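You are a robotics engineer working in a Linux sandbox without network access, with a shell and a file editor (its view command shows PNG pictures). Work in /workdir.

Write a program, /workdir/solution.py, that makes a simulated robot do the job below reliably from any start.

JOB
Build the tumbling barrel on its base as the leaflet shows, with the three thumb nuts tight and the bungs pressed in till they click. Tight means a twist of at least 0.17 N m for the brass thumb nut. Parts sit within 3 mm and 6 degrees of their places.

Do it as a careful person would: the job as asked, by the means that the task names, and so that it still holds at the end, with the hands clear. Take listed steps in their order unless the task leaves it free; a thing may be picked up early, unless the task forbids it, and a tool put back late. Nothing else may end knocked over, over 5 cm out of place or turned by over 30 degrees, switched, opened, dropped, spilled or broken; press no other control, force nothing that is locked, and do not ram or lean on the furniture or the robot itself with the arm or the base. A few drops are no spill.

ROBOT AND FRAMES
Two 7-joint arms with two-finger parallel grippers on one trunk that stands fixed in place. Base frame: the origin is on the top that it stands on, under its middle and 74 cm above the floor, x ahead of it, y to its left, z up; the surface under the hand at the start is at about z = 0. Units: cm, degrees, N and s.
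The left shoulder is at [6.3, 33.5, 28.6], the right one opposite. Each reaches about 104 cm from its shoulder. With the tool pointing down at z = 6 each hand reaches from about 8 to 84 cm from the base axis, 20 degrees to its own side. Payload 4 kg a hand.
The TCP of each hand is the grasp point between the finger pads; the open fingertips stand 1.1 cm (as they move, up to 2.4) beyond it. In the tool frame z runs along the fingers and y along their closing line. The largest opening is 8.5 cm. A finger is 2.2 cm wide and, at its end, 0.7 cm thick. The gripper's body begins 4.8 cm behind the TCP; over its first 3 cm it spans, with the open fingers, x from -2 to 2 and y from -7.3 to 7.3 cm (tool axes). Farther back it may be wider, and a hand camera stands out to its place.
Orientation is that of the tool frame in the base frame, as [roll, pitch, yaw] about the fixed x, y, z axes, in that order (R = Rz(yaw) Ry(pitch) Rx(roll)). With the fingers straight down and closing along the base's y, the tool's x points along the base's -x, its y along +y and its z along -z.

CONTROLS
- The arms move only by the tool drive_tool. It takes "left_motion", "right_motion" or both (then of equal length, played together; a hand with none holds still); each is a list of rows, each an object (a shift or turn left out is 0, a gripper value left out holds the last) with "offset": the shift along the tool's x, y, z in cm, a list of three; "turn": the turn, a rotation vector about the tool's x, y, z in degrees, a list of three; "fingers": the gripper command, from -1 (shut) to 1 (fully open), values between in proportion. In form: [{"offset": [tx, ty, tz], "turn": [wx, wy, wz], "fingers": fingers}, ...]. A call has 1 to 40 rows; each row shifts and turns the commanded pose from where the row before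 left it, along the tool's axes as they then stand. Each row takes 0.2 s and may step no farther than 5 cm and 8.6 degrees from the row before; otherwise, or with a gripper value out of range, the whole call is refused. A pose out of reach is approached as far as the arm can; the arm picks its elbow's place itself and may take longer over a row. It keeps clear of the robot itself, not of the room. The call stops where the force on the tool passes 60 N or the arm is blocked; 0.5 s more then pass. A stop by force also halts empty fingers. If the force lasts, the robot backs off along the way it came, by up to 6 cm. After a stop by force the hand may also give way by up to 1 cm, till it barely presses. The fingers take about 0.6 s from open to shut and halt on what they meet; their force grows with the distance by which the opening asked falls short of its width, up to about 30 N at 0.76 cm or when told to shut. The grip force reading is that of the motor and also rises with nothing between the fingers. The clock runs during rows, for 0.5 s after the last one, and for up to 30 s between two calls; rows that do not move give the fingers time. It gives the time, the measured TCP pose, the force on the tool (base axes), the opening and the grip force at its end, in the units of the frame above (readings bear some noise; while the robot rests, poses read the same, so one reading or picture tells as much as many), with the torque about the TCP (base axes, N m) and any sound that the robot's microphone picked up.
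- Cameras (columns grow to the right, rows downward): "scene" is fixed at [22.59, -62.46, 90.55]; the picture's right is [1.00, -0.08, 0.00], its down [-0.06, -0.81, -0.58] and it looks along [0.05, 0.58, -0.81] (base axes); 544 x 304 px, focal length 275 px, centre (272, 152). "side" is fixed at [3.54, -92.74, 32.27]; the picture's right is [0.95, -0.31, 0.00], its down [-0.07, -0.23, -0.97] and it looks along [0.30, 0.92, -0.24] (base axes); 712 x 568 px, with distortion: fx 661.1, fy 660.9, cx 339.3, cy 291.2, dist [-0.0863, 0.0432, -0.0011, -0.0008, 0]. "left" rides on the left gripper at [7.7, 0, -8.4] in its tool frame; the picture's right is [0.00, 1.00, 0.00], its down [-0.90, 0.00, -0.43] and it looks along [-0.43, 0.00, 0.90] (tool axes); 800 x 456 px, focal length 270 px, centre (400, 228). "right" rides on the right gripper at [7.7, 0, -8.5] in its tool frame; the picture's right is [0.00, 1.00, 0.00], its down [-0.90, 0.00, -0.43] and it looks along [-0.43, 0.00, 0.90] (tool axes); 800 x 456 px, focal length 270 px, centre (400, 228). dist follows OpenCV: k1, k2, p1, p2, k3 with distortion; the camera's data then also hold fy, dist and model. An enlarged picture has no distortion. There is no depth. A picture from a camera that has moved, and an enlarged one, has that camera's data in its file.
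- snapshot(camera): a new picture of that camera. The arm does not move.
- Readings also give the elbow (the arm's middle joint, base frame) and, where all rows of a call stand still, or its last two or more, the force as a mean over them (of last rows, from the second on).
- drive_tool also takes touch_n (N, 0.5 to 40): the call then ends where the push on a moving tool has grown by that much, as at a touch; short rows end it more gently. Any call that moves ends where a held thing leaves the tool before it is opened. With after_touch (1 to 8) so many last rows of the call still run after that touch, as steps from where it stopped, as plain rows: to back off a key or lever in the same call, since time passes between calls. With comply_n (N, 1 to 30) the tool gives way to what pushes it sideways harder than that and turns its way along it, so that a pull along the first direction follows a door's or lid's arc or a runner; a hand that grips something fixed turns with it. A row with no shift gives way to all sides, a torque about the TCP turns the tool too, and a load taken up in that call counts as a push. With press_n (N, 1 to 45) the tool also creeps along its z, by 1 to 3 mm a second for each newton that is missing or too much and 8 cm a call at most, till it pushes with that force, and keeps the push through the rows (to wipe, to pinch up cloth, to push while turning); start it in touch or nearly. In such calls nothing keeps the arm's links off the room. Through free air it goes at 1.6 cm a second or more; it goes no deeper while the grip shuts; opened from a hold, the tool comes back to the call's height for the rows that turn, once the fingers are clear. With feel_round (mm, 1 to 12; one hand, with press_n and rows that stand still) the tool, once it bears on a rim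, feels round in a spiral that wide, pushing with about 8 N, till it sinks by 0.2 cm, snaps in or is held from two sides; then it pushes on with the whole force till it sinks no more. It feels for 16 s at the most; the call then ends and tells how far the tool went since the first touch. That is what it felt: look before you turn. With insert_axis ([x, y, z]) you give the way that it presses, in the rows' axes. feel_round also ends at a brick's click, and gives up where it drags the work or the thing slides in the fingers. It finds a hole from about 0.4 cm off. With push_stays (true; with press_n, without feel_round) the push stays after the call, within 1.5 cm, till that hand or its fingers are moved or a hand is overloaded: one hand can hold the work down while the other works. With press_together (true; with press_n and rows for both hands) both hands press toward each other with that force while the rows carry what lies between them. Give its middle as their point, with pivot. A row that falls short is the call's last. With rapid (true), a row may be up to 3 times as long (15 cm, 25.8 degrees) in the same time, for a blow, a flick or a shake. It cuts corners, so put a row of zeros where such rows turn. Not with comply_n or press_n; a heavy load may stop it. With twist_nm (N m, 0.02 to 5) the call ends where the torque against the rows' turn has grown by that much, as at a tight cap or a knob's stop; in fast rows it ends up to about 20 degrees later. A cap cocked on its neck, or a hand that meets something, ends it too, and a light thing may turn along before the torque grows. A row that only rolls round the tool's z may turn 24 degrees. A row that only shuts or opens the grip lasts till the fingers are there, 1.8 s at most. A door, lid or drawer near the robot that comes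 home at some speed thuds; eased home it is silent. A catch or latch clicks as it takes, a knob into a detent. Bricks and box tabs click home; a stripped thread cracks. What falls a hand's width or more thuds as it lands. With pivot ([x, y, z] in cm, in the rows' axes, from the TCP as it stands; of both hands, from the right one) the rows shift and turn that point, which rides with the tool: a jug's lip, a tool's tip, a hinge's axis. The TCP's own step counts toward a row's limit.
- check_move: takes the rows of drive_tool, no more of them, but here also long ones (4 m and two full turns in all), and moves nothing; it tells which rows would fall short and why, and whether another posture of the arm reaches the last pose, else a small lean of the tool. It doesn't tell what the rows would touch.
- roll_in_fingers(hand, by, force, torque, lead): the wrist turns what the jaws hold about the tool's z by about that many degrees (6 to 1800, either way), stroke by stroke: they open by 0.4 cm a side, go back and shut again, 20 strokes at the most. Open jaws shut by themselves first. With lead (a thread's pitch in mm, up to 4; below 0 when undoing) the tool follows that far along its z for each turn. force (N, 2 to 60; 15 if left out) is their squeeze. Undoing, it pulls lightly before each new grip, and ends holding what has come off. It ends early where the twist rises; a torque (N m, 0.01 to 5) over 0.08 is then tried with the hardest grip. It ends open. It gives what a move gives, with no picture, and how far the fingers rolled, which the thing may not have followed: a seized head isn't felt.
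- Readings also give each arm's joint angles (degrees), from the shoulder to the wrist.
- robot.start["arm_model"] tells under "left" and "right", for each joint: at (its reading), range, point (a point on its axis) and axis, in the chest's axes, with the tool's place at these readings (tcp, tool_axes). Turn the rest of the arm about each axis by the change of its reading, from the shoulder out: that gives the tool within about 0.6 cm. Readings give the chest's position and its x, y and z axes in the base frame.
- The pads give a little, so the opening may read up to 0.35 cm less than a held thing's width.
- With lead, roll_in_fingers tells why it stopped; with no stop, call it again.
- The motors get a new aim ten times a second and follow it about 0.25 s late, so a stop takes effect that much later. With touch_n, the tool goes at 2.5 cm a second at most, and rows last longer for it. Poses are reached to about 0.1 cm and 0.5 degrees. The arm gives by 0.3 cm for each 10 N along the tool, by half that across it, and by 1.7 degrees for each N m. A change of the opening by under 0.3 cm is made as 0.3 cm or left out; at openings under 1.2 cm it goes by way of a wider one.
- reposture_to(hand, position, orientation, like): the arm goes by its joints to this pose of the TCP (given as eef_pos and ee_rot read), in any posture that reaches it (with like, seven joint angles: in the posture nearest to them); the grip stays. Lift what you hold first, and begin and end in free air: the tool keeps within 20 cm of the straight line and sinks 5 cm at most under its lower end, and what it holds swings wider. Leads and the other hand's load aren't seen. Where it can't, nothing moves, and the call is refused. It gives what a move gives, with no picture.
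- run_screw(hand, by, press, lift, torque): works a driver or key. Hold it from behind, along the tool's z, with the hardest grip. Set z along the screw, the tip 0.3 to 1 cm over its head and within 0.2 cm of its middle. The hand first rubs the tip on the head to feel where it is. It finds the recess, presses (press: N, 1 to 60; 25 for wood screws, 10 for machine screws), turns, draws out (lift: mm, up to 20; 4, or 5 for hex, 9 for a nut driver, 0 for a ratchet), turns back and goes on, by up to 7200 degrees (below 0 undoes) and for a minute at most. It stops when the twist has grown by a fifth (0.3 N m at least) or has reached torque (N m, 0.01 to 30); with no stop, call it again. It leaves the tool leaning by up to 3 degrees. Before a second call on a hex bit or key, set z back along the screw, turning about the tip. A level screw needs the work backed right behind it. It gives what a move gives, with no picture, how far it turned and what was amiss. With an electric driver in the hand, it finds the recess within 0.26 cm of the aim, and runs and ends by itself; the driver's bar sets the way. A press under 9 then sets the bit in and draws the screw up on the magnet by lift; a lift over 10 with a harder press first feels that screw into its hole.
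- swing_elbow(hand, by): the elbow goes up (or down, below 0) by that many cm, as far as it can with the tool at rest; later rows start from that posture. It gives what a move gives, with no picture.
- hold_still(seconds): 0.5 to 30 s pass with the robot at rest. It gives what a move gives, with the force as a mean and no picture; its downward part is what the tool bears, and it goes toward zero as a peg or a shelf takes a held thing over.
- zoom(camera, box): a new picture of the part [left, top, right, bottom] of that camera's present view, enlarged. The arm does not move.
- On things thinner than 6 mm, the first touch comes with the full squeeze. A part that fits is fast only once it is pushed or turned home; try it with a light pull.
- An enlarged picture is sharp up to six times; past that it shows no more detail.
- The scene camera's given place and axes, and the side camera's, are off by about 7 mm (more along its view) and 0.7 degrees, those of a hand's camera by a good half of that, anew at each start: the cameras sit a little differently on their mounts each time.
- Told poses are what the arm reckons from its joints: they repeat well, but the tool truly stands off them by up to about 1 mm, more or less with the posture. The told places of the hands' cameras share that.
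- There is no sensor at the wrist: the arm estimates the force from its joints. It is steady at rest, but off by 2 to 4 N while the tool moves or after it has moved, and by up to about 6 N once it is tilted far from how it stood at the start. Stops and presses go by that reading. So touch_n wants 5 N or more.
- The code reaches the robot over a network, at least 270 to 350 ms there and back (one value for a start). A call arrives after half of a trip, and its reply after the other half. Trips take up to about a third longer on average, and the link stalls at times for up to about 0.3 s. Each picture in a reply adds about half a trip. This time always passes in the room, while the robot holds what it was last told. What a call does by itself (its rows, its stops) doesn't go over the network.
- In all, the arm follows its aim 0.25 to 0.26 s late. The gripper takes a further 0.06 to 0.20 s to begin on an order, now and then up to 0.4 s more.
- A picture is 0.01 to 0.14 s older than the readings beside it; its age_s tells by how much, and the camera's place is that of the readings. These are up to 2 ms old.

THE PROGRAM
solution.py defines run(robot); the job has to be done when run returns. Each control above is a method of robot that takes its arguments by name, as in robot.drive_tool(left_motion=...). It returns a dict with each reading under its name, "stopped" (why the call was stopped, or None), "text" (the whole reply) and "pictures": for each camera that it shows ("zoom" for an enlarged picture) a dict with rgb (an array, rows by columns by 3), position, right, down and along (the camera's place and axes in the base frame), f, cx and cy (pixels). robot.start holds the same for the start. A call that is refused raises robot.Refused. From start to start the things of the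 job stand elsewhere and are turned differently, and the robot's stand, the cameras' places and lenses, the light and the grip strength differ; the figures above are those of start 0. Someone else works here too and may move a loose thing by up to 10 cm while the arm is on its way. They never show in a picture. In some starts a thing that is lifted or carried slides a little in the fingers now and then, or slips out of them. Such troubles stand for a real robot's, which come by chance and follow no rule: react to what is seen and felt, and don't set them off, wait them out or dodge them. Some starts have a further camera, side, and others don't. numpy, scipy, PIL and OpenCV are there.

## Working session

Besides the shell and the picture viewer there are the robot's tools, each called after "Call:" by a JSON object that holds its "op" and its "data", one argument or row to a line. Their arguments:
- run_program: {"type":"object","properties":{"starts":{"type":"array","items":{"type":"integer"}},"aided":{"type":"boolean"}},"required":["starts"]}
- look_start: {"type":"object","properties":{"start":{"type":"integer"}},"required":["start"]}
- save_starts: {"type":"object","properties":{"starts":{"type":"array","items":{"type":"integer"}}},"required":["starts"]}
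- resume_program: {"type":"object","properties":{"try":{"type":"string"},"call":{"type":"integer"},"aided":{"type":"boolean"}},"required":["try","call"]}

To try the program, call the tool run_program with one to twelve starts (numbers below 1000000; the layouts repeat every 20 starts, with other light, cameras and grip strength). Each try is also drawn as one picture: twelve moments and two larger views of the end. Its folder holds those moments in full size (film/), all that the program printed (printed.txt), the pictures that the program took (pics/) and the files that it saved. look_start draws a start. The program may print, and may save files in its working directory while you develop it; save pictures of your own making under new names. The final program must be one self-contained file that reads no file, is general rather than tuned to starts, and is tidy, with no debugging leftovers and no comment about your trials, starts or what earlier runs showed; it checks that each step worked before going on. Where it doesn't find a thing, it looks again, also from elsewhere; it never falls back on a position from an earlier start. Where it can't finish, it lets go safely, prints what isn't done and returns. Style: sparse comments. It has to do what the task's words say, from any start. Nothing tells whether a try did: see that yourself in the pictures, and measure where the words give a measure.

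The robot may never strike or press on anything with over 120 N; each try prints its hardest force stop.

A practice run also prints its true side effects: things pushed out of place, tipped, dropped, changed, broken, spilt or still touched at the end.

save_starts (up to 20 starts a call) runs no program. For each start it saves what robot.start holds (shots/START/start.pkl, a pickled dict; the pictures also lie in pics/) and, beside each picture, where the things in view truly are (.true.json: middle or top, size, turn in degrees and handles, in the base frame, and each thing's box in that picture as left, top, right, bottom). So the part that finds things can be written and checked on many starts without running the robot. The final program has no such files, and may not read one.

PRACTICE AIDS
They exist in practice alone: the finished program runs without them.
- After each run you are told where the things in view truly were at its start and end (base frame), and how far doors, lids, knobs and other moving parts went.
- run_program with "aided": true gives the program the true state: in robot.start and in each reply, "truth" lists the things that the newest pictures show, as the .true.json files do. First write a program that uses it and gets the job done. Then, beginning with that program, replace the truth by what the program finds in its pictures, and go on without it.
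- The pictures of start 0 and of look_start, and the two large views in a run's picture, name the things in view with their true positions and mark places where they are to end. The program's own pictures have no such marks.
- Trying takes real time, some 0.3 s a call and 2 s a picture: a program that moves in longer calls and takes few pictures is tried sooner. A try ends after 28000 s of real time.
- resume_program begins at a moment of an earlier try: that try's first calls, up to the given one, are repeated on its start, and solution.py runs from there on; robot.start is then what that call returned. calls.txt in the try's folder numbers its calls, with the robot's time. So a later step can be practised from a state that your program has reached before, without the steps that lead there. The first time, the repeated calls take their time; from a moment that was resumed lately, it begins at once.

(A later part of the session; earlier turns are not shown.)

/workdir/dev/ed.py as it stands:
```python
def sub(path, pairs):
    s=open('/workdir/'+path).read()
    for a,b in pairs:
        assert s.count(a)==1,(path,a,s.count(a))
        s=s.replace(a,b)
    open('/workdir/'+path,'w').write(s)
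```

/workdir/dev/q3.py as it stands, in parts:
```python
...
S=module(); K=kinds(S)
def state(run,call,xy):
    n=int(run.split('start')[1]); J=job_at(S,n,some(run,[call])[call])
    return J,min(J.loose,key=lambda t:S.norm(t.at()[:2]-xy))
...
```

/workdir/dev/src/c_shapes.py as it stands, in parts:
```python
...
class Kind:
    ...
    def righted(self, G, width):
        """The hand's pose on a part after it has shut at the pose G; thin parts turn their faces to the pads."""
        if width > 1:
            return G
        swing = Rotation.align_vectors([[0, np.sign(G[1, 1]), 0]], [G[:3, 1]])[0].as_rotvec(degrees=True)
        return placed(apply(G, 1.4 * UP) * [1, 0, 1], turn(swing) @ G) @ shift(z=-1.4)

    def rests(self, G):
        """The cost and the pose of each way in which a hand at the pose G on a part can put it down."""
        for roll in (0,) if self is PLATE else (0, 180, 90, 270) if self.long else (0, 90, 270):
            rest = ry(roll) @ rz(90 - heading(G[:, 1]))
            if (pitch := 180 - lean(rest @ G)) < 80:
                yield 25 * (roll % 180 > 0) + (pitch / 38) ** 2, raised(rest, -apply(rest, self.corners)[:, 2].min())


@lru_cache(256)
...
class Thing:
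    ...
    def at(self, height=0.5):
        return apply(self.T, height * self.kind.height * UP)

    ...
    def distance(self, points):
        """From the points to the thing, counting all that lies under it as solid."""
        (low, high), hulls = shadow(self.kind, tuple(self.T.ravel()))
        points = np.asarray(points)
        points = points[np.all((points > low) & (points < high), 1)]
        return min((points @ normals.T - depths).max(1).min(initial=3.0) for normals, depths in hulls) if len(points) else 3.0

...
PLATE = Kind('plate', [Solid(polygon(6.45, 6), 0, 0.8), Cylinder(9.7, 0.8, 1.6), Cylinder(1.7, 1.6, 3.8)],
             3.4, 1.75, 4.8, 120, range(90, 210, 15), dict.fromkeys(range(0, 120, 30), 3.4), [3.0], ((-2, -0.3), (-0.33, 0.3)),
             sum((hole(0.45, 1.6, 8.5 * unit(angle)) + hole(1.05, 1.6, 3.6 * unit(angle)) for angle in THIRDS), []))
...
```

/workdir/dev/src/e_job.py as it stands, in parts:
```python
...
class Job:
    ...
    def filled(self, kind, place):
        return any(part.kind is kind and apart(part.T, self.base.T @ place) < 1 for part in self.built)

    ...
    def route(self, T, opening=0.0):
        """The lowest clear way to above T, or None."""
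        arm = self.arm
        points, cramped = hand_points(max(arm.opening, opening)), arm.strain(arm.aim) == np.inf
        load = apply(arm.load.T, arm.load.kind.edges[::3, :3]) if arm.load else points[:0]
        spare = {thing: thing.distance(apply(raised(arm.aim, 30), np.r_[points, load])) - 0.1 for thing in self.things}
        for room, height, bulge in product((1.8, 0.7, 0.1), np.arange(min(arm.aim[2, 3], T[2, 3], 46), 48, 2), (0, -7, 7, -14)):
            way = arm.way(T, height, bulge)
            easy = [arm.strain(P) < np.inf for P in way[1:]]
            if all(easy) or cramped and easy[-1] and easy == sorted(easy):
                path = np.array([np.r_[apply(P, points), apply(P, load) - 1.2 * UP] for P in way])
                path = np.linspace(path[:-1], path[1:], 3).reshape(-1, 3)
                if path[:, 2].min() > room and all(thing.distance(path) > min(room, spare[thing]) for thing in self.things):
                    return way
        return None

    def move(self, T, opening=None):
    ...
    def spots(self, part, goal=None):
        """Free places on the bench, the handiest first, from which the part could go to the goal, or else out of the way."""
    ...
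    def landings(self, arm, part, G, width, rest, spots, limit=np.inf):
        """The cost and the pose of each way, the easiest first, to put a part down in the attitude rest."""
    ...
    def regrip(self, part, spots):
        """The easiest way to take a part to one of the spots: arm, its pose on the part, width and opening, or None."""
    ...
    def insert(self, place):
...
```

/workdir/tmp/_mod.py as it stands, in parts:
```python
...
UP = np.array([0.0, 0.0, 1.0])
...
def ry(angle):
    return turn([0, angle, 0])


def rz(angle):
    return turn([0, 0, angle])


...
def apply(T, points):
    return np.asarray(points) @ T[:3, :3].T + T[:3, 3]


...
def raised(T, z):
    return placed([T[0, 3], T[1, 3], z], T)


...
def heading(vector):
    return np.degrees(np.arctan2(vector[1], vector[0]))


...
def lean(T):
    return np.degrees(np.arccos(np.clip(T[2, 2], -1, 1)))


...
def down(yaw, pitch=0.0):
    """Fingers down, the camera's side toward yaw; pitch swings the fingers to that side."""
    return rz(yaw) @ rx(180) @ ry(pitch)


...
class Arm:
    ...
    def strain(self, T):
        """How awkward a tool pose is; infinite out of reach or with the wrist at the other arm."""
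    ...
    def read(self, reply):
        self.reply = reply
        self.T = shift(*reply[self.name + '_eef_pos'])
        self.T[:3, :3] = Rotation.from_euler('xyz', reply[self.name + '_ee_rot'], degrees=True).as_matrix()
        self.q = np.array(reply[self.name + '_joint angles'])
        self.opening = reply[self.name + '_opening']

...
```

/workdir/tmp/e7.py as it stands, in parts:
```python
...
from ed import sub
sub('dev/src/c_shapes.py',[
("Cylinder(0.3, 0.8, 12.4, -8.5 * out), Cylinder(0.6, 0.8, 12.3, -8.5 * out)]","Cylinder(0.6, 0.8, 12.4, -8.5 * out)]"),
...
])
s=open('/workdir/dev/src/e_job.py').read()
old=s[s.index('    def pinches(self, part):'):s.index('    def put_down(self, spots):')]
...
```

```bash
cd /workdir; cat dev/dbg.py dev/drop.py dev/data.py dev/q3.py dev/show.py dev/rep.py; ls runs | tail -30
```

```text
import pickle as _pk, time as _time, traceback as _tb
np.set_printoptions(suppress=True, precision=2, linewidth=250)
_TRUTH, _CALLS, _TAG, _JOB = [None], [0], [''], [None]
def _wrap(robot):
    for name in ('drive_tool', 'reposture_to', 'roll_in_fingers', 'snapshot', 'zoom', 'hold_still'):
        def make(f, name):
            def g(**kw):
                r = f(**kw)
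                _CALLS[0] += 1
                if 'truth' in r: _TRUTH[0] = r['truth']
                if 'clock' in r and name not in ('snapshot', 'zoom'):
                    h = kw.get('hand') or ('left' if 'left_motion' in kw else 'right')
                    extra = [l[:110] for l in r['text'].split('\n') if not l.startswith(('left_', 'right_', 'chest', 'clock', 'left joints', 'right joints', 'truth', 'head pan', 'stops so far'))]
                    opts = {k: v for k, v in kw.items() if k not in ('insert_axis', 'left_motion', 'right_motion', 'hand', 'position', 'orientation', 'like')}
                    _log('  #%d %.0f %s %s' % (_CALLS[0], r['clock'], h[0], name[:5]), len(kw.get(h + '_motion', [])), opts or '', np.array(r[h + '_eef_pos']), np.array(r[h + '_ee_rot']), 'F', np.array(r[h + '_ft_force']), 'op', r[h + '_opening'], 'q', np.round(r[h + '_joint angles']).astype(int), extra or '', r.get('stopped') or '')
                return r
            return g
        setattr(robot, name, make(getattr(robot, name), name))
def _log(*a):
    with open('log.txt', 'a') as f: print(*a, file=f)
def _dump(name, d):
    with open(name, 'ab') as f: _pk.dump(d, f)
_vi = View.__init__
def _vinit(self, arm, picture):
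    _vi(self, arm, picture)
    d = {k: v for k, v in picture.items() if k != 'rgb'}
    job = _JOB[0]
    d.update(png=cv2.imencode('.jpg', np.asarray(picture['rgb'])[:, :, ::-1], [cv2.IMWRITE_JPEG_QUALITY, 96, cv2.IMWRITE_JPEG_SAMPLING_FACTOR, cv2.IMWRITE_JPEG_SAMPLING_FACTOR_444])[1],
             hand=arm.name, opening=arm.opening, tag=_TAG[0], truth=_TRUTH[0], call=_CALLS[0], error=arm.error, T=arm.T, holds=list(arm.holds) if arm.load else None, load=(arm.load.kind.name, arm.load.T) if arm.load else None, wood=arm.wood,
             world={k: [(t.kind.name, t.T) for t in getattr(job, k)] for k in ('fixed', 'built', 'loose')} if job else None)
    self.call = _CALLS[0]
    _dump('views.pkl', d)
View.__init__ = _vinit
def _pose(T): return '%s yaw %.1f lean %.1f' % (T[:3, 3], heading(T[:, 0]), lean(T))
def _true(kind, T):
    if not _TRUTH[0]: return ''
    c = apply(T, [0, 0, kind.height / 2])
    t = min((t for t in _TRUTH[0] if kind.name in t['name']), key=lambda t: norm(np.array(t['centre']) - c), default=None)
    return 'ERR %s tilt %s' % (c - t['centre'], t['tilt']) if t and norm(np.array(t['centre']) - c) < 4 else ''
_fit, _best, _depth = fit, best_fit, [0]
def fit(thing, views, spread, others=(), pivot=None):
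    T, share = _fit(thing, views, spread, others, pivot)
    _dump('fits.pkl', dict(calls=[v.call for v in views], kind=thing.kind.name, T0=thing.T, spread=spread, T=T, share=share, pivot=pivot, tag=_TAG[0], errors=[v.arm.error for v in views],
                           others=[(o.kind.name, o.T) for o in others if o is not thing]))
    if _depth[0]: _SH.append(share)
    elif _TAG[0] != 'calibrate': _log('    fit', [v.call for v in views], _TAG[0], thing.kind.name, '%.2f' % share, _pose(T), 'moved', T[:3, 3] - thing.T[:3, 3], _true(thing.kind, T))
    return T, share
_SH = []
def best_fit(kind, guesses, views, others, pivot=None):
    _depth[0] += 1; _SH.clear()
    T, share = _best(kind, guesses, views, others, pivot)
    _depth[0] -= 1
    _log('    best', [v.call for v in views], _TAG[0], kind.name, '%.2f' % share, np.array(_SH[:8]), *([_pose(T), 'moved', T[:3, 3] - guesses[0][0][:3, 3], _true(kind, T)] if guesses else []))
    return T, share
def _trace(name):
    f = getattr(Job, name)
    def g(self, *a, **k):
        old, _TAG[0], _JOB[0] = _TAG[0], name, self
        show = lambda x: x.name if isinstance(x, (Kind, Arm)) else x.kind.name + ' ' + _pose(x.T) if isinstance(x, Thing) else _pose(x) if isinstance(x, np.ndarray) and x.shape == (4, 4) else ''
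        if name not in ('watch',): _log('>' if name != 'mount' else '=====', name, *map(show, a), 'cpu %.0f' % _time.process_time())
        try:
            r = f(self, *a, **k)
            if name == 'calibrate': _log('  error', self.arm.error[:3, 3], rotation(self.arm.error), 'base', _pose(self.base.T), self.arm.wood, r)
            if name in ('examine', 'restage'): _log('  ->', name, bool(r), 'cpu %.0f' % _time.process_time())
            if name == 'survey': _log('  loose', [(t.kind.name, t.T[:2, 3].round(1).tolist()) for t in self.loose[13:]])
            if name == 'watch': _log('  watch off', (r[0].tool @ self.arm.load.T)[:3, 3] - r[1][:3, 3], 'rot', rotation(r[0].tool @ self.arm.load.T @ inverse(r[1])))
            return r
        except (Setback, Trouble) as e:
            _log('!!!', name, type(e).__name__, e); raise
        finally:
            _TAG[0] = old
    setattr(Job, name, g)
for _n in ('survey', 'calibrate', 'measure_rack', 'examine', 'take', 'restage', 'put_down', 'watch', 'insert', 'settle', 'fasten', 'check', 'mount', 'inspect', 'recover', 'right'):
    if hasattr(Job, _n): _trace(_n)
_search = Job.search
def _s(self, kind, points):
    _log('> search', kind.name, points, 'cpu %.0f' % _time.process_time()); _TAG[0] = 'search'
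    yield from _search(self, kind, points)
Job.search = _s
_run = run
def run(robot):
    _wrap(robot)
    try:
        _run(robot)
    finally:
        if _TRUTH[0]: _log('ALL', [(t['name'][-5:], t['centre'], t['tilt']) for t in _TRUTH[0]])

_P = dict(axle=0.5, vane=0.35, stave=0.3, tube=0.35, plate=0.5, nut=0.25, bung=0.25)
_run2, _mount, _N = run, Job.mount, [0]
def _go_on(self, kind, place):
    _N[0] += 1
    try:
        _mount(self, kind, place)
    except Trouble as e:
        print('GAVE UP', kind.name, e); _log('GAVE UP', kind.name, e, [(t['centre'], t['tilt']) for t in _TRUTH[0] or [] if kind.name in t['name']])
        if kind is PLATE: raise
        if self.arm.load:
            with suppress(Setback): self.put_down(self.spots(self.arm.held()))
Job.mount = _go_on
def run(robot):
    rng = np.random.default_rng(int(abs(robot.start['pictures']['scene']['position'][0]) * 1e4) + 1)
    f, seen = robot.drive_tool, set()
    def g(**kw):
        job = _JOB[0]
        key = 'left_motion' if 'left_motion' in kw else 'right_motion'
        rows = kw[key]
        if job and job.arm.load and len(kw) == 1 and len(rows) > 5 and _TAG[0] == 'insert' and _N[0] not in seen:
            seen.add(_N[0])
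            if rng.random() < _P[job.arm.load.kind.name]:
                k = int(rng.integers(1, len(rows)))
                rows = rows[:k + 2] + [{} for _ in range(max(0, k + 2 - len(rows)))]
                rows[k]['fingers'] = float((job.arm.opening + 0.8) / 4.26 - 1)
                _log('DROPPED', job.arm.load.kind.name, 'row', k, 'of', len(kw[key]))
                f(**{key: rows})
                r = f(**{key: [{}, {}, {'fingers': -1}, {}, {}]})
                r['stopped'] = 'dropped'
                return r
        return f(**kw)
    robot.drive_tool = g
    _run2(robot)
import pickle,glob,sys,numpy as np,cv2
sys.path.insert(0,'/workdir')
np.set_printoptions(suppress=True,precision=2,linewidth=200)
def recs(run):
    out=[]
    with open(glob.glob('/workdir/runs/'+run)[0]+'/views.pkl','rb') as f:
        while True:
            try: d=pickle.load(f)
            except EOFError: break
            d['rgb']=cv2.imdecode(d['png'],1)[:,:,::-1].copy(); out.append(d)
    return out
def module(*names):
    import types
    src=''.join(open(f).read() for f in sorted(glob.glob('/workdir/dev/src/*.py')))
    open('/workdir/tmp/_mod.py','w').write(src)
    m=types.ModuleType('m'); exec(compile(src,'/workdir/tmp/_mod.py','exec'),m.__dict__); return m
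class Rb: pass
def arms(S,n=0):
    r=Rb(); r.start=pickle.load(open(f'/workdir/shots/{n%20}/start.pkl','rb'))
    return {h:S.Arm(r,h) for h in ('left','right')}
def view(S,A,d):
    a=A[d['hand']]; a.opening=d['opening']; v=S.View(a,d); v.rec=d; return v
def grid(ims,cols,out,scale=1):
    ims=[cv2.resize(np.clip(i,0,255).astype(np.uint8),None,fx=scale,fy=scale,interpolation=cv2.INTER_AREA if scale<1 else cv2.INTER_CUBIC) for i in ims]
    h=max(i.shape[0] for i in ims); w=max(i.shape[1] for i in ims)
    M=np.zeros(((len(ims)+cols-1)//cols*h,cols*w,3),np.uint8)
    for k,i in enumerate(ims): M[k//cols*h:k//cols*h+i.shape[0],k%cols*w:k%cols*w+i.shape[1]]=i if i.ndim==3 else i[...,None]
    cv2.imwrite('/workdir/tmp/'+out,M[:,:,::-1])
LAY={0:(0,0),1:(5,-30),2:(0,-65),3:(0,-10),4:(0,-25),5:(5,0),6:(5,-10),7:(5,-20),8:(0,-10),9:(0,-25),10:(5,-5),11:(5,0),12:(5,-10),13:(5,10),14:(5,-20),15:(5,-10),16:(-5,-10),17:(5,-10),18:(0,-25),19:(5,-10)}
def trueB(n): return np.array([31.5+LAY[n%20][0],LAY[n%20][1],0.])
def draw(v,things,others=(),col=(0,255,0),im=None):
    im=np.clip(v.rgb,0,255).astype(np.uint8).copy() if im is None else im
    for t in things:
        p,d=v.outline(t,[o for o in others if o is not t])
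        for x,y in v.project(p@t.T[:3,:3].T+t.T[:3,3]): cv2.circle(im,(int(x*16),int(y*16)),20,col,-1,cv2.LINE_AA,4)
    return im
def kinds(S): return {k.name:k for k in vars(S).values() if isinstance(k,S.Kind)}
def things(S,l):
    K=kinds(S); K['mast']=K['shoulder']=K['column']; K['fittings']=K['strip']; return [S.Thing(K[n],T) for n,T in l]
def job_at(S,n,rec):
    r=Rb(); r.start=pickle.load(open(f'/workdir/shots/{n%20}/start.pkl','rb')); J=S.Job(r)
    for k in ('fixed','built','loose'): setattr(J,k,things(S,rec['world'][k]))
    J.base=J.built[0]; J.rack=next(t for t in J.fixed if t.kind is S.RACK); J.station=J.rack.T@S.shift(y=-18); J.arm=next(a for a in J.arms if a.name==rec['hand'])
    J.able=[a for a in J.arms if S.apart(J.base.T,S.shift(*a.shoulder))<74]
    J.arm.T=J.arm.aim=rec['T']; J.arm.error=rec['error']; J.arm.wood=rec['wood']; J.arm.opening=rec['opening']; J.arm.q=J.arm.joints(rec['T'])
    return J
def fits(run):
    out=[]
    with open(glob.glob('/workdir/runs/'+run)[0]+'/fits.pkl','rb') as f:
        while True:
            try: out.append(pickle.load(f))
            except EOFError: return out
def some(run,calls):
    """Only the views of these calls."""
    out={}
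    with open(glob.glob('/workdir/runs/'+run)[0]+'/views.pkl','rb') as f:
        while len(out)<len(set(calls)):
            try: d=pickle.load(f)
            except EOFError: break
            if d['call'] in calls: d['rgb']=cv2.imdecode(d['png'],1)[:,:,::-1].copy(); out[d['call']]=d
    return out
"""q3.py run call x y: why a part has no pinch"""
import sys,time,re,collections; sys.path.insert(0,'/workdir/dev')
from data import *
S=module(); K=kinds(S)
def state(run,call,xy):
    n=int(run.split('start')[1]); J=job_at(S,n,some(run,[call])[call])
    return J,min(J.loose,key=lambda t:S.norm(t.at()[:2]-xy))
if __name__=='__main__':
    J,part=state(sys.argv[1],int(sys.argv[2]),np.array(sys.argv[3:5],float)); kind=part.kind
    print(kind.name,part.at()-J.base.T[:3,3],'z axis',part.T[:3,2],'y axis',part.T[:3,1]); rows=[]
    for (cost,F,width,give,rest),arm,station in S.product(J.pinches(part),J.able,kind.stations):
        F=part.T@S.shift(z=station)@F
        for depth in (1.2,.8,.55,.33,.18,0):
            T=S.shift(z=abs(F[2,2])+0.8*abs(F[2,0])-depth)@F@S.shift(z=1-S.tip(width)); opening=min(round(width+1.1+max(depth,0.8)*give/22,1),S.WIDE)
            pts=S.apply(T,S.hand_points(opening))
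            if pts[:,2].min()<0.03 or arm.strain(T)==np.inf: continue
            d=sorted((round(t.distance(pts),2),t.kind.name) for t in J.things)
            rows.append((d[0][0],arm.name,width,'pitch %.0f'%(180-S.lean(T)),'st %.1f'%station,depth,[(float(a),b) for a,b in d[:3]]))
    for r in sorted(rows,key=lambda r:-r[0])[:6]: print(*r[1:])
    print(len(rows))
"""show.py run out cols scale call... : the views of these calls with the best fits drawn"""
import sys; sys.path.insert(0,'/workdir/dev')
from data import *
run,out,cols,scale=sys.argv[1:5]; calls=[int(c) for c in sys.argv[5:] if c.isdigit()]; raw='raw' in sys.argv
S=module(); n=int(run.split('start')[1].split('_')[0]) if 'start' in run else int(run.split('_')[1]); A=arms(S,n); R={d['call']:d for d in recs(run) if d['call'] in calls}; F=fits(run); K=kinds(S); ims=[]
for c in calls:
    d=R[c]; v=view(S,A,d); A[d['hand']].error=d['error']; im=d['rgb'].copy(); best={}
    for f in F:
        if c in f['calls'] and f['share']>best.get(f['kind'],{'share':-1})['share']: best[f['kind']]=f
    if not raw:
        for f,col in zip(best.values(),[(0,255,0),(255,0,255),(0,255,255),(255,255,0),(255,0,0)]*3):
            t=S.Thing(K[f['kind']],f['T']); im=draw(v,[t],things(S,f['others']),col,im)
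    cv2.putText(im,str(c),(5,25),0,0.8,(255,255,255),2); ims.append(im)
grid(ims,int(cols),out,float(scale))
"""rep.py runglob: one line for each mount with a setback"""
import sys,glob,re
for run in sorted(glob.glob('/workdir/runs/'+sys.argv[1])):
    try: L=open(run+'/log.txt').read().split('===== mount ')
    except FileNotFoundError: continue
    print('##',run.split('/')[-1],open(run+'/printed.txt').read().strip().split('\n')[-1][:110])
    for i,m in enumerate(L[1:]):
        if '!!!' not in m and 'search' not in m: continue
        calls=re.findall(r'^  #(\d+)',m,re.M); ev=[]
        for l in m.split('\n'):
            if l.startswith('DROPPED'): e='DROP'
            elif l.startswith('!!!') and not l.startswith(('!!! mount','!!! restage')): e='!'+' '.join(l.split()[3:]).replace('it slipped out of the fingers','slip').replace('the ','').replace('it ','')
            elif l.startswith('> search'): e='S'
            elif l.startswith('> take'): w=re.search(r'take (\w+) (\[.*?\]) yaw \S+ lean (\S+)',l); e='T(%s%s,%.0f)'%('' if m.startswith(w[1]) else w[1],re.sub(r'\s+',',',re.sub(r'\.\d*','',w[2]).strip('[ ]')),float(w[3]))
            elif l.startswith('  -> examine False'): e='x'
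            elif l.startswith('  -> restage False'): e='noplan'
            elif l.startswith('> put_down'): e='P'
            elif l.startswith('GAVE UP'): e='GAVE-UP:'+l[8:70]
            else: continue
            if ev and ev[-1][0]==e: ev[-1][1]+=1
            else: ev.append([e,1])
        s=' '.join(e+('*%d'%n if n>1 else '') for e,n in ev)
        print(' ',i,m.split()[0],calls[0] if calls else '',calls[-1] if calls else '',s if len(s)<330 else s[:220]+' ... '+s[-110:])
032_start88
033_start101
033_start102
033_start104
033_start105
033_start109
033_start113
033_start116
033_start118
034_start120
034_start121
034_start123
034_start125
034_start127
034_start129
034_start132
034_start136
mock_0
mock_1
mock_10
mock_11
mock_13
mock_14
mock_16
mock_2
mock_3
mock_4
mock_5
mock_7
mock_9
```

```bash
cd /workdir; awk '/^#590 /,/^#680 /' runs/034_start121/log.txt | cut -c1-220 | head -150
```

```text
(no output)
```

```bash
cd /workdir; awk '/^  #59[0-9] /{f=1} /^  #66[0-9] /{exit} f' runs/034_start121/log.txt | sed 's/ q \[[^]]*\]//' | cut -c1-200 | head -130
```

```text
  #590 1832 r drive 1  [ 36.66 -26.4   14.41] [-178.4   -0.1   74.8] F [ 0.8  0.2 -2. ] op 2.22  
> check bung [ 0.   3.6 10.9] yaw 60.0 lean 0.0 cpu 155
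  #591 1833 r drive 2  [ 36.68 -26.47  16.45] [-178.5   -0.1   74.9] F [ 1.  -1.7 -1.6] op 2.22  
  #592 1834 r drive 1  [ 36.59 -26.45  17.62] [-178.4   -0.1   74.9] F [ 0.5 -0.7 -0.9] op 2.22  
    fit [593] check bung 0.79 [ 36.63 -26.33  10.9 ] yaw 60.1 lean 0.0 moved [ 0.02 -0.03 -0.  ] 
  #594 1836 r drive 3  [ 36.61 -26.43  19.6 ] [-178.4   -0.1   74.8] F [ 0.1 -0.4 -1.4] op 2.22  
  #595 1837 r drive 1  [ 36.61 -26.39  22.04] [-178.5   -0.1   74.9] F [ 1.9 -1.2 -0.4] op 2.22  
===== mount bung [-3.12 -1.8  10.9 ] yaw -150.0 lean 0.0 cpu 155
> examine bung [ 39.27 -55.55   0.  ] yaw 0.0 lean 0.0 cpu 156
  #596 1842 r drive 13  [ 39.22 -55.6   10.73] [-179.9   -0.1   30.1] F [ 0.7 -0.6 -0.3] op 8.5  
  #598 1847 r drive 18  [ 39.23 -55.55  10.7 ] [179.9   0.2 -89.9] F [ 1.2 -0.6 -0.6] op 8.5  
    best [597, 599] examine bung 0.73 [0.73 0.7  0.73 0.41 0.44] [ 39.29 -55.89  -0.08] yaw -0.6 lean 1.5 moved [ 0.02 -0.34 -0.08] 
  -> examine True cpu 157
> take bung [ 39.29 -55.89  -0.08] yaw 17.0 lean 1.5 right [ 0.   -0.    3.61] yaw -120.0 lean 180.0   cpu 157
  #601 1851 r drive 4  [ 39.3  -55.91   7.22] [ 178.4   -0.9 -103.1] F [ 0.6  0.1 -1.7] op 3.08  
    best [602] take bung 0.73 [0.73 0.83] [ 39.28 -55.9   -0.08] yaw 17.0 lean 1.5 moved [-0.01 -0.01 -0.  ] 
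  #603 1854 r drive 9 {'touch_n': 10} [ 39.36 -55.82   3.51] [ 179.    -0.6 -103.1] F [0.6 0.  0.3] op 3.08  
    best [604] take bung 0.73 [0.73 0.77] [ 39.28 -55.89  -0.08] yaw 17.0 lean 1.4 moved [-0.    0.01  0.  ] 
  #605 1857 r drive 1  [ 39.39 -55.82   3.54] [ 179.1   -0.6 -103.1] F [0.5 0.  0.3] op 1.56  
  #606 1858 r drive 4  [ 39.37 -55.84   6.06] [ 179.1   -0.6 -103.1] F [ 1.1 -0.6 -0.5] op 1.56  
> insert [-3.12 -1.8  10.9 ] yaw -150.0 lean 0.0 cpu 158
DROPPED bung row 3 of 19
  #607 1864 r drive 19  [ 39.68 -53.78  22.04] [178.7  -0.4 -95.5] F [-0.4 -1.1 -0.8] op 0.0  dropped
!!! insert Setback it slipped out of the fingers
  #608 1865 r drive 2  [ 39.64 -53.77  27.07] [178.8  -0.5 -95.5] F [ 0.5  0.9 -1.6] op 0.0  
  #609 1868 r repos 0  [ 39.61 -53.81  27.02] [178.6  -0.2 -95.5] F [ 0.7 -0.1 -0.9] op 0.0  
> search bung [ 39.61 -53.89   4.  ] cpu 159
  #610 1874 r drive 19  [ 39.62 -53.92  23.94] [180.    0.1  30.1] F [ 0.7  0.1 -0.1] op 8.5  
> examine bung [ 39.73 -71.08  -0.  ] yaw 0.0 lean 0.0 cpu 159
  #612 1877 r drive 8  [ 39.7  -71.19  10.61] [-179.9    0.1   30. ] F [ 0.5  0.5 -0.1] op 8.5  
  #614 1883 r drive 22  [ 39.7  -71.09  10.56] [-179.8   -0.1 -120. ] F [-0.2 -0.1 -0.9] op 8.5  
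    best [613, 615] examine bung 0.35 [0.33 0.35 0.36 0.32 0.35] [ 39.98 -71.16  -0.26] yaw -0.0 lean 0.0 moved [ 0.25 -0.07 -0.26] 
    best [613, 615] examine bung 0.73 [0.33 0.38 0.33 0.36 0.33 0.35 0.36 0.37] [ 39.73 -70.27   1.59] yaw 0.3 lean 113.3 moved [0.   0.59 1.6 ] 
  -> examine True cpu 166
> restage bung [ 39.73 -70.27   1.59] yaw 90.4 lean 113.3 [ 33.5  -31.71  10.9 ] yaw -149.9 lean 0.0 cpu 166
> take bung [ 39.73 -70.27   1.59] yaw 90.4 lean 113.3 right [-1.29  0.    0.57] yaw 180.0 lean 75.0   cpu 168
  #617 1895 r drive 7  [ 39.75 -71.36   7.38] [180.    8.2 -89.5] F [-0.3  0.4  0.5] op 3.82  
    best [618] take bung 0.69 [0.69 0.7 ] [ 39.71 -70.29   1.6 ] yaw 90.3 lean 113.2 moved [-0.03 -0.02  0.01] 
  #619 1899 r drive 11 {'touch_n': 10} [ 39.67 -71.31   2.52] [180.    8.3 -89.6] F [-0.1  0.3 -0.7] op 3.82  
    best [620] take bung 0.69 [0.69 0.72] [ 39.73 -70.26   1.62] yaw 90.6 lean 113.2 moved [0.02 0.02 0.02] 
  #621 1901 r drive 1  [ 39.68 -71.34   2.57] [-180.     8.1  -89.6] F [ 0.2 -1.3  0.4] op 2.69  
  #622 1903 r drive 4  [ 39.68 -71.4    5.07] [-179.9    8.2  -89.6] F [ 0.4 -1.3  0.1] op 2.69  
> put_down  cpu 168
  #623 1906 r drive 14  [ 37.04 -71.99   6.34] [-179.9  -14.8   -0.3] F [ 0.  -0.2 -1.1] op 2.69  
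    best [624] put_down bung 0.65 [0.65 0.66 0.67 0.67] [ 36.52 -72.01   5.15] yaw 153.9 lean 90.2 moved [ 0.02 -0.01 -0.01] 
  #625 1910 r drive 8 {'touch_n': 6} [ 37.04 -72.     3.3 ] [-180.   -14.8    0.2] F [ 0.5 -0.3  0.3] op 2.69  
    best [626] put_down bung 0.69 [0.69 0.68 0.69 0.69] [ 36.48 -72.     2.07] yaw 159.3 lean 90.2 moved [ 0.02 -0.   -0.01] 
  #627 1912 r drive 4 {'touch_n': 6} [ 37.05 -71.97   2.62] [179.9 -15.2  -0.3] F [-0.2  0.4  0.6] op 2.69 ['stopped in row 4 (right hand): the force on the tool changed by as much as was asked; the c
  #628 1914 r drive 1  [ 37.05 -71.97   2.61] [179.9 -15.2  -0.3] F [0.  0.1 0.1] op 3.39  
  #629 1915 r drive 3  [ 37.07 -71.94   4.59] [179.8 -15.2  -0.3] F [-0.2  0.3 -0.4] op 3.39  
  #630 1917 r drive 4  [ 37.09 -71.88  21.99] [179.8 -15.2  -0.3] F [ 0.9  0.  -1.4] op 3.39  
  -> restage True cpu 169
> examine bung [ 36.48 -71.97   1.4 ] yaw -28.1 lean 89.8 cpu 169
  #631 1922 r drive 18  [ 37.67 -72.06  11.06] [-179.9   -0.2 -120. ] F [0.3 0.2 0. ] op 8.5  
  #633 1927 r drive 18  [ 37.68 -72.03  11.02] [179.8   0.1  -0.1] F [ 0.7 -0.8 -1.8] op 8.5  
    best [632, 634] examine bung 0.34 [0.32 0.34 0.35 0.34 0.36] [ 38.35 -71.86  -0.44] yaw 0.0 lean 0.0 moved [ 1.87  0.12 -1.84] 
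    best [632, 634] examine bung 0.68 [0.36 0.34 0.39 0.36 0.32 0.37 0.34 0.37] [ 37.31 -71.92   1.6 ] yaw -180.0 lean 113.2 moved [-0.98 -0.42  1.62] 
  -> examine True cpu 177
> restage bung [ 37.31 -71.92   1.6 ] yaw -179.6 lean 113.2 [ 33.5  -31.71  10.9 ] yaw -149.9 lean 0.0 cpu 177
> take bung [ 37.31 -71.92   1.6 ] yaw -179.6 lean 113.2 right [-1.29  0.    0.57] yaw 180.0 lean 75.0   cpu 179
  #636 1939 r drive 4  [ 38.32 -71.94   7.45] [179.8   7.9   0.2] F [ 1.2  0.8 -0.5] op 3.74  
    best [637] take bung 0.67 [0.67 0.69] [ 37.31 -71.92   1.61] yaw -179.6 lean 113.1 moved [-0.   -0.    0.01] 
  #638 1943 r drive 11 {'touch_n': 10} [ 38.22 -71.93   2.47] [-179.9    8.3    0.2] F [ 1.1  0.4 -1. ] op 3.74  
    best [639] take bung 0.68 [0.68 0.69] [ 37.29 -71.93   1.62] yaw -179.6 lean 113.1 moved [-0.01 -0.01  0.01] 
  #640 1945 r drive 2 {'touch_n': 10} [ 38.39 -71.92   2.55] [-179.9    8.3    0.7] F [ 1.4  0.2 -0.6] op 3.74  
    best [641] take bung 0.73 [0.73 0.73] [ 37.33 -71.94   1.63] yaw -179.6 lean 113.1 moved [ 0.03 -0.01  0.01] 
  #642 1947 r drive 1  [ 38.38 -71.95   2.59] [180.    8.2   0.7] F [ 0.6 -0.3  0.5] op 2.65  
  #643 1949 r drive 4  [ 38.42 -71.86   5.06] [-179.9    8.2    0.7] F [ 0.6  1.2 -1.4] op 2.65  
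> put_down  cpu 180
  #644 1951 r drive 5  [ 37.08 -72.03   6.46] [-179.9  -14.9    0. ] F [ 0.1 -0.7 -0.3] op 2.65  
    best [645] put_down bung 0.67 [0.67 0.67 0.67 0.67] [ 36.49 -72.03   5.21] yaw 151.8 lean 90.2 moved [ 0.01 -0.01 -0.01] 
  #646 1954 r drive 8 {'touch_n': 6} [ 37.11 -71.96   3.31] [-179.9  -14.9    0. ] F [ 1.6  0.6 -0.5] op 2.65  
    best [647] put_down bung 0.67 [0.67 0.66 0.67 0.68] [ 36.47 -71.94   2.07] yaw 81.4 lean 90.0 moved [ 0.01 -0.01 -0.01] 
  #648 1957 r drive 4 {'touch_n': 6} [ 37.17 -72.01   2.63] [180.  -14.9   0.1] F [0.  0.8 0.3] op 2.65 ['stopped in row 4 (right hand): the force on the tool changed by as much as was asked; the comm
  #649 1958 r drive 1  [ 37.17 -72.02   2.63] [180.  -14.9  -0.4] F [ 0.6  0.  -0.6] op 3.31  
  #650 1960 r drive 3  [ 37.11 -71.98   4.61] [179.9 -14.9  -0.4] F [ 0.  -0.7 -0.3] op 3.31  
  #651 1961 r drive 4  [ 37.18 -71.95  22.04] [179.8 -14.9  -0.4] F [ 0.8 -0.8 -0.9] op 3.31  
  -> restage True cpu 181
> examine bung [ 36.53 -72.02   1.39] yaw -11.1 lean 90.0 cpu 181
  #652 1966 r drive 18  [ 37.65 -72.03  11.07] [-179.9    0.  -120.4] F [-0.4 -1.  -0.1] op 8.5  
  #654 1972 r drive 18  [ 37.63 -72.06  11.04] [180.    0.    0.1] F [ 0.1  0.1 -0.7] op 8.5  
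    best [653, 655] examine bung 0.32 [0.31 0.32 0.35 0.32 0.33] [ 38.35 -72.2   -0.21] yaw -0.0 lean 0.0 moved [ 1.81 -0.19 -1.6 ] 
    best [653, 655] examine bung 0.67 [0.37 0.34 0.35 0.38 0.36 0.33 0.39 0.39] [ 37.38 -72.14   1.63] yaw -180.0 lean 114.2 moved [-0.99 -0.43  1.64] 
  -> examine True cpu 189
> restage bung [ 37.38 -72.14   1.63] yaw -179.0 lean 114.2 [ 33.5  -31.71  10.9 ] yaw -149.9 lean 0.0 cpu 189
> take bung [ 37.38 -72.14   1.63] yaw -179.0 lean 114.2 right [-1.3   0.    0.57] yaw 180.0 lean 75.0   cpu 191
  #657 1984 r drive 4  [ 38.38 -72.13   7.5 ] [-179.9    9.2    1. ] F [-0.3  0.7 -0.9] op 3.82  
    best [658] take bung 0.64 [0.64 0.69] [ 37.38 -72.14   1.63] yaw -178.8 lean 114.1 moved [0.01 0.   0.  ] 
  #659 1988 r drive 11 {'touch_n': 10} [ 38.49 -72.2    2.58] [-179.9    9.2    1. ] F [-1.1 -0.2 -0.8] op 3.82  
    best [660] take bung 0.70 [0.7  0.72] [ 37.38 -72.13   1.65] yaw -179.0 lean 114.0 moved [-0.    0.01  0.02] 
```

```bash
cd /workdir; cat > dev/s2.py <<'EOF'
"""slides per carry in natural runs"""
import glob,re,collections,sys
import numpy as np
for run in sorted(glob.glob('/workdir/runs/0*')):
    try: L=open(run+'/log.txt').read()
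    except FileNotFoundError: continue
    if 'DROPPED' in L: continue
    out=[]
    for m in L.split('===== mount ')[1:]:
        k=m.split()[0]
        z=[float(w.split()[2]) for w in re.findall(r'best \[\d+\] watch '+k+r' (?:0\.[4-9]\d).*? moved \[(.*?)\]',m)]
        if z and min(z)<-0.25: out.append('%s %.2f'%(k,min(z)))
        if 'slipped' in m: out.append(k.upper()+' OUT')
    print(run.split('/')[-1],L.count('===== mount'),out)
EOF
python3 dev/s2.py | awk '$2>5'
```

```text
021_start55 18 ['bung -0.43']
024_start57 20 []
024_start59 20 ['vane -0.38']
024_start60 6 ['stave -0.38', 'STAVE OUT']
024_start63 14 []
024_start67 14 []
024_start68 20 []
027_start58 20 []
027_start59 20 []
027_start60 11 ['stave -0.58', 'stave -0.69']
027_start62 20 ['axle -3.72', 'vane -0.46', 'stave -0.54', 'tube -0.61', 'plate -0.55']
027_start63 20 []
027_start64 20 []
027_start67 20 []
027_start69 20 ['vane -0.55']
030_start60 20 ['axle -0.26', 'vane -0.56', 'stave -0.36', 'stave -0.73', 'stave -0.26', 'tube -0.48', 'nut -0.27', 'BUNG OUT']
030_start63 20 []
030_start70 20 []
030_start71 18 []
030_start72 10 ['stave -0.64', 'STAVE OUT']
030_start73 20 ['vane -0.42']
030_start74 20 ['vane -0.36', 'vane -1.02', 'stave -0.59', 'stave -0.73']
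030_start75 20 []
030_start76 14 ['VANE OUT', 'stave -0.77', 'stave -0.43']
030_start77 20 []
033_start101 20 []
033_start102 20 []
033_start104 16 []
033_start105 20 []
033_start109 20 []
033_start113 20 []
033_start116 20 []
033_start118 20 []
```

```bash
cd /workdir; cp -r dev/src bak/src6; cat dev/ed.py; cat > /tmp/e.py <<'EOF'
import sys; sys.path.insert(0,'/workdir/dev')
from ed import sub
sub('dev/src/c_shapes.py',[('''        """The cost and the pose of each way in which a hand at the pose G on a part can put it down."""
        for roll in (0,) if self is PLATE else (0, 180, 90, 270) if self.long else (0, 90, 270):
            rest = ry(roll) @ rz(90 - heading(G[:, 1]))
            if (pitch := 180 - lean(rest @ G)) < 80:
                yield 25 * (roll % 180 > 0) + (pitch / 38) ** 2, raised(rest, -apply(rest, self.corners)[:, 2].min())
''','''        """The cost and the pose of each way in which a hand at the pose G on a part can put it down.
        A squat part rights itself from a small lean."""
        for roll in (0,) if self is PLATE else (0, 180, 90, -90) if self.long else (0, 13, -13, 26, -26, 90, -90):
            rest = ry(roll) @ rz(90 - heading(G[:, 1]))
            if (pitch := 180 - lean(rest @ G)) < 80:
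                yield (abs(roll) % 180 / 18) ** 2 + (pitch / 38) ** 2, raised(rest, -apply(rest, self.corners)[:, 2].min())
''')])
sub('dev/src/e_job.py',[('''        for room, height, bulge in product((1.8, 0.7, 0.1), np.arange(min(arm.aim[2, 3], T[2, 3], 46), 48, 2), (0, -7, 7, -14)):
            way = arm.way(T, height, bulge)
            easy = [arm.strain(P) < np.inf for P in way[1:]]
            if all(easy) or cramped and easy[-1] and easy == sorted(easy):
                path = np.array([np.r_[apply(P, points), apply(P, load) - 1.2 * UP] for P in way])
                path = np.linspace(path[:-1], path[1:], 3).reshape(-1, 3)
                if path[:, 2].min() > room and all(thing.distance(path) > min(room, spare[thing]) for thing in self.things):
                    return way
        return None
''','''        least, best = 0.1, None
        for height, bulge in product(np.arange(min(arm.aim[2, 3], T[2, 3], 46), 48, 2), (0, -7, 7, -14, -24)):
            way = arm.way(T, height, bulge)
            easy = [arm.strain(P) < np.inf for P in way[1:]]
            if all(easy) or cramped and easy[-1] and easy == sorted(easy):
                path = np.array([np.r_[apply(P, points), apply(P, load) - 1.2 * UP] for P in way])
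                path = np.linspace(path[:-1], path[1:], 3).reshape(-1, 3)
                room = path[:, 2].min()
                for thing in self.things:
                    if room > least and (distance := thing.distance(path)) <= spare[thing]:
                        room = min(room, distance)
                if room > 1.8:
                    return way
                if room > least:
                    least, best = 0.7 if room < 0.7 else 1.8, way
        return best
'''),('''"""The lowest clear way to above T, or None."""''','''"""The lowest of the roomiest ways to above T, or None."""''')])
EOF
python3 /tmp/e.py; cat dev/q2.py; cat > dev/q4.py <<'EOF'
"""q4.py run call x y: regrip plan for the part near x y"""
import sys,time; sys.path.insert(0,'/workdir/dev')
from q3 import *
J,part=state(sys.argv[1],int(sys.argv[2]),np.array(sys.argv[3:5],float)); kind=part.kind
place=[p for k,ps in S.STEPS if k is kind for p in ps if not J.filled(k,p)][0]; goal=J.base.T@place
t=time.time(); spots=J.spots(part,goal); print(kind.name,part.at(),'lean',S.lean(part.T),'spots',len(spots),time.time()-t)
plan=J.regrip(part,spots); print(time.time()-t)
if plan:
    arm,G,w,op=plan; T=part.T@G; print(arm.name,T[:3,3],'pitch',180-S.lean(T),w,op)
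    for c,r in sorted(kind.rests(kind.righted(G,w)),key=lambda r:r[0]):
        print('rest %.1f'%c,'lean',round(S.lean(r)),'pitch',round(180-S.lean(r@G)),[round(c,1) for c,_ in S.islice(J.landings(arm,part,G,w,r,spots),3)])
EOF
python3 dev/q4.py 034_start121 618 39.7 -71; python3 dev/q4.py 034_start121 637 37.7 -72
```

```text
def sub(path, pairs):
    s=open('/workdir/'+path).read()
    for a,b in pairs:
        assert s.count(a)==1,(path,a,s.count(a))
        s=s.replace(a,b)
    open('/workdir/'+path,'w').write(s)
"""offline test of regrip on the states at which restage was called: q2.py runs [only failed]"""
import sys,time,re; sys.path.insert(0,'/workdir/dev')
from data import *
S=module(); K=kinds(S)
def state(run,call,R=None):
    n=int(run.split('start')[1]); R=R or {d['call']:d for d in recs(run)}; J=job_at(S,n,R[call])
    J.fixed=J.fixed[:5]+[S.Thing(S.STRIP,J.station),S.Thing(S.WALL,J.station),*(S.Thing(S.NEXT_BENCH,J.station@S.shift(y=y)) for y in (80,-100))]
    return J
if __name__=='__main__':
  for path in sorted(sum((glob.glob('/workdir/runs/'+g) for g in sys.argv[1].split(',')),[])):
    run=path.split('/')[-1]; L=open(path+'/log.txt').read().split('\n'); R={d['call']:d for d in recs(run)}; call=0; seen=set()
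    for i,l in enumerate(L):
        if m:=re.match(r'    best \[(.*?)\] examine',l): call=int(m[1].split(',')[-1])+1
        if (m:=re.match(r'> restage (\w+) \[(.*?)\].*\] yaw',l)) and l.count('yaw')==2 and m[2] not in seen and call in R:
            seen.add(m[2]); failed='False' in L[i+1]
            if len(sys.argv)>2 and not failed: continue
            J=state(run,call,R); p=np.array(m[2].split(),float); part=min(J.loose,key=lambda t:S.norm(t.T[:3,3]-p)); t0=time.time()
            plan=J.regrip(part,J.spots(part)); t1=time.time()
            def show(plan):
                T=part.T@plan[1]; return '%s pitch %.0f slant %.0f w %.1f op %.1f'%(plan[0].name,180-S.lean(T),np.degrees(np.arcsin(T[2,1])),*plan[2:])
            print(run,call,m[1],part.at(),'lean %.0f'%S.lean(part.T),'old',not failed,'new',show(plan) if plan else [(b.kind.name,b.at().round().tolist()) for b in J.blockers(part)],'t %.0f %.0f'%(t1-t0,time.time()-t1),flush=True)
bung [ 39.74 -71.35   1.13] lean 113.26870095037168 spots 7 1.7205321788787842
2.250973701477051
right [ 39.75 -71.97   2.44] pitch 38.26870095037165 2.7 3.8
rest 3.2 lean 13 pitch 62 [np.float64(3.4), np.float64(3.6), np.float64(3.7)]
rest 3.7 lean 26 pitch 49 [np.float64(2.6), np.float64(3.1), np.float64(3.1)]
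rest 3.9 lean 0 pitch 75 []
rest 25.2 lean 90 pitch 15 [np.float64(0.0), np.float64(0.1), np.float64(0.1)]
bung [ 38.4  -71.91   1.14] lean 113.1548188950919 spots 7 1.5109119415283203
1.9531965255737305
right [ 39.02 -71.9    2.45] pitch 38.15481889509192 2.7 3.8
rest 3.2 lean 13 pitch 62 [np.float64(3.2), np.float64(3.4), np.float64(3.9)]
rest 3.7 lean 26 pitch 49 [np.float64(2.8), np.float64(2.9), np.float64(3.0)]
rest 3.9 lean 0 pitch 75 []
rest 25.2 lean 90 pitch 15 [np.float64(0.0), np.float64(0.1), np.float64(0.2)]
```

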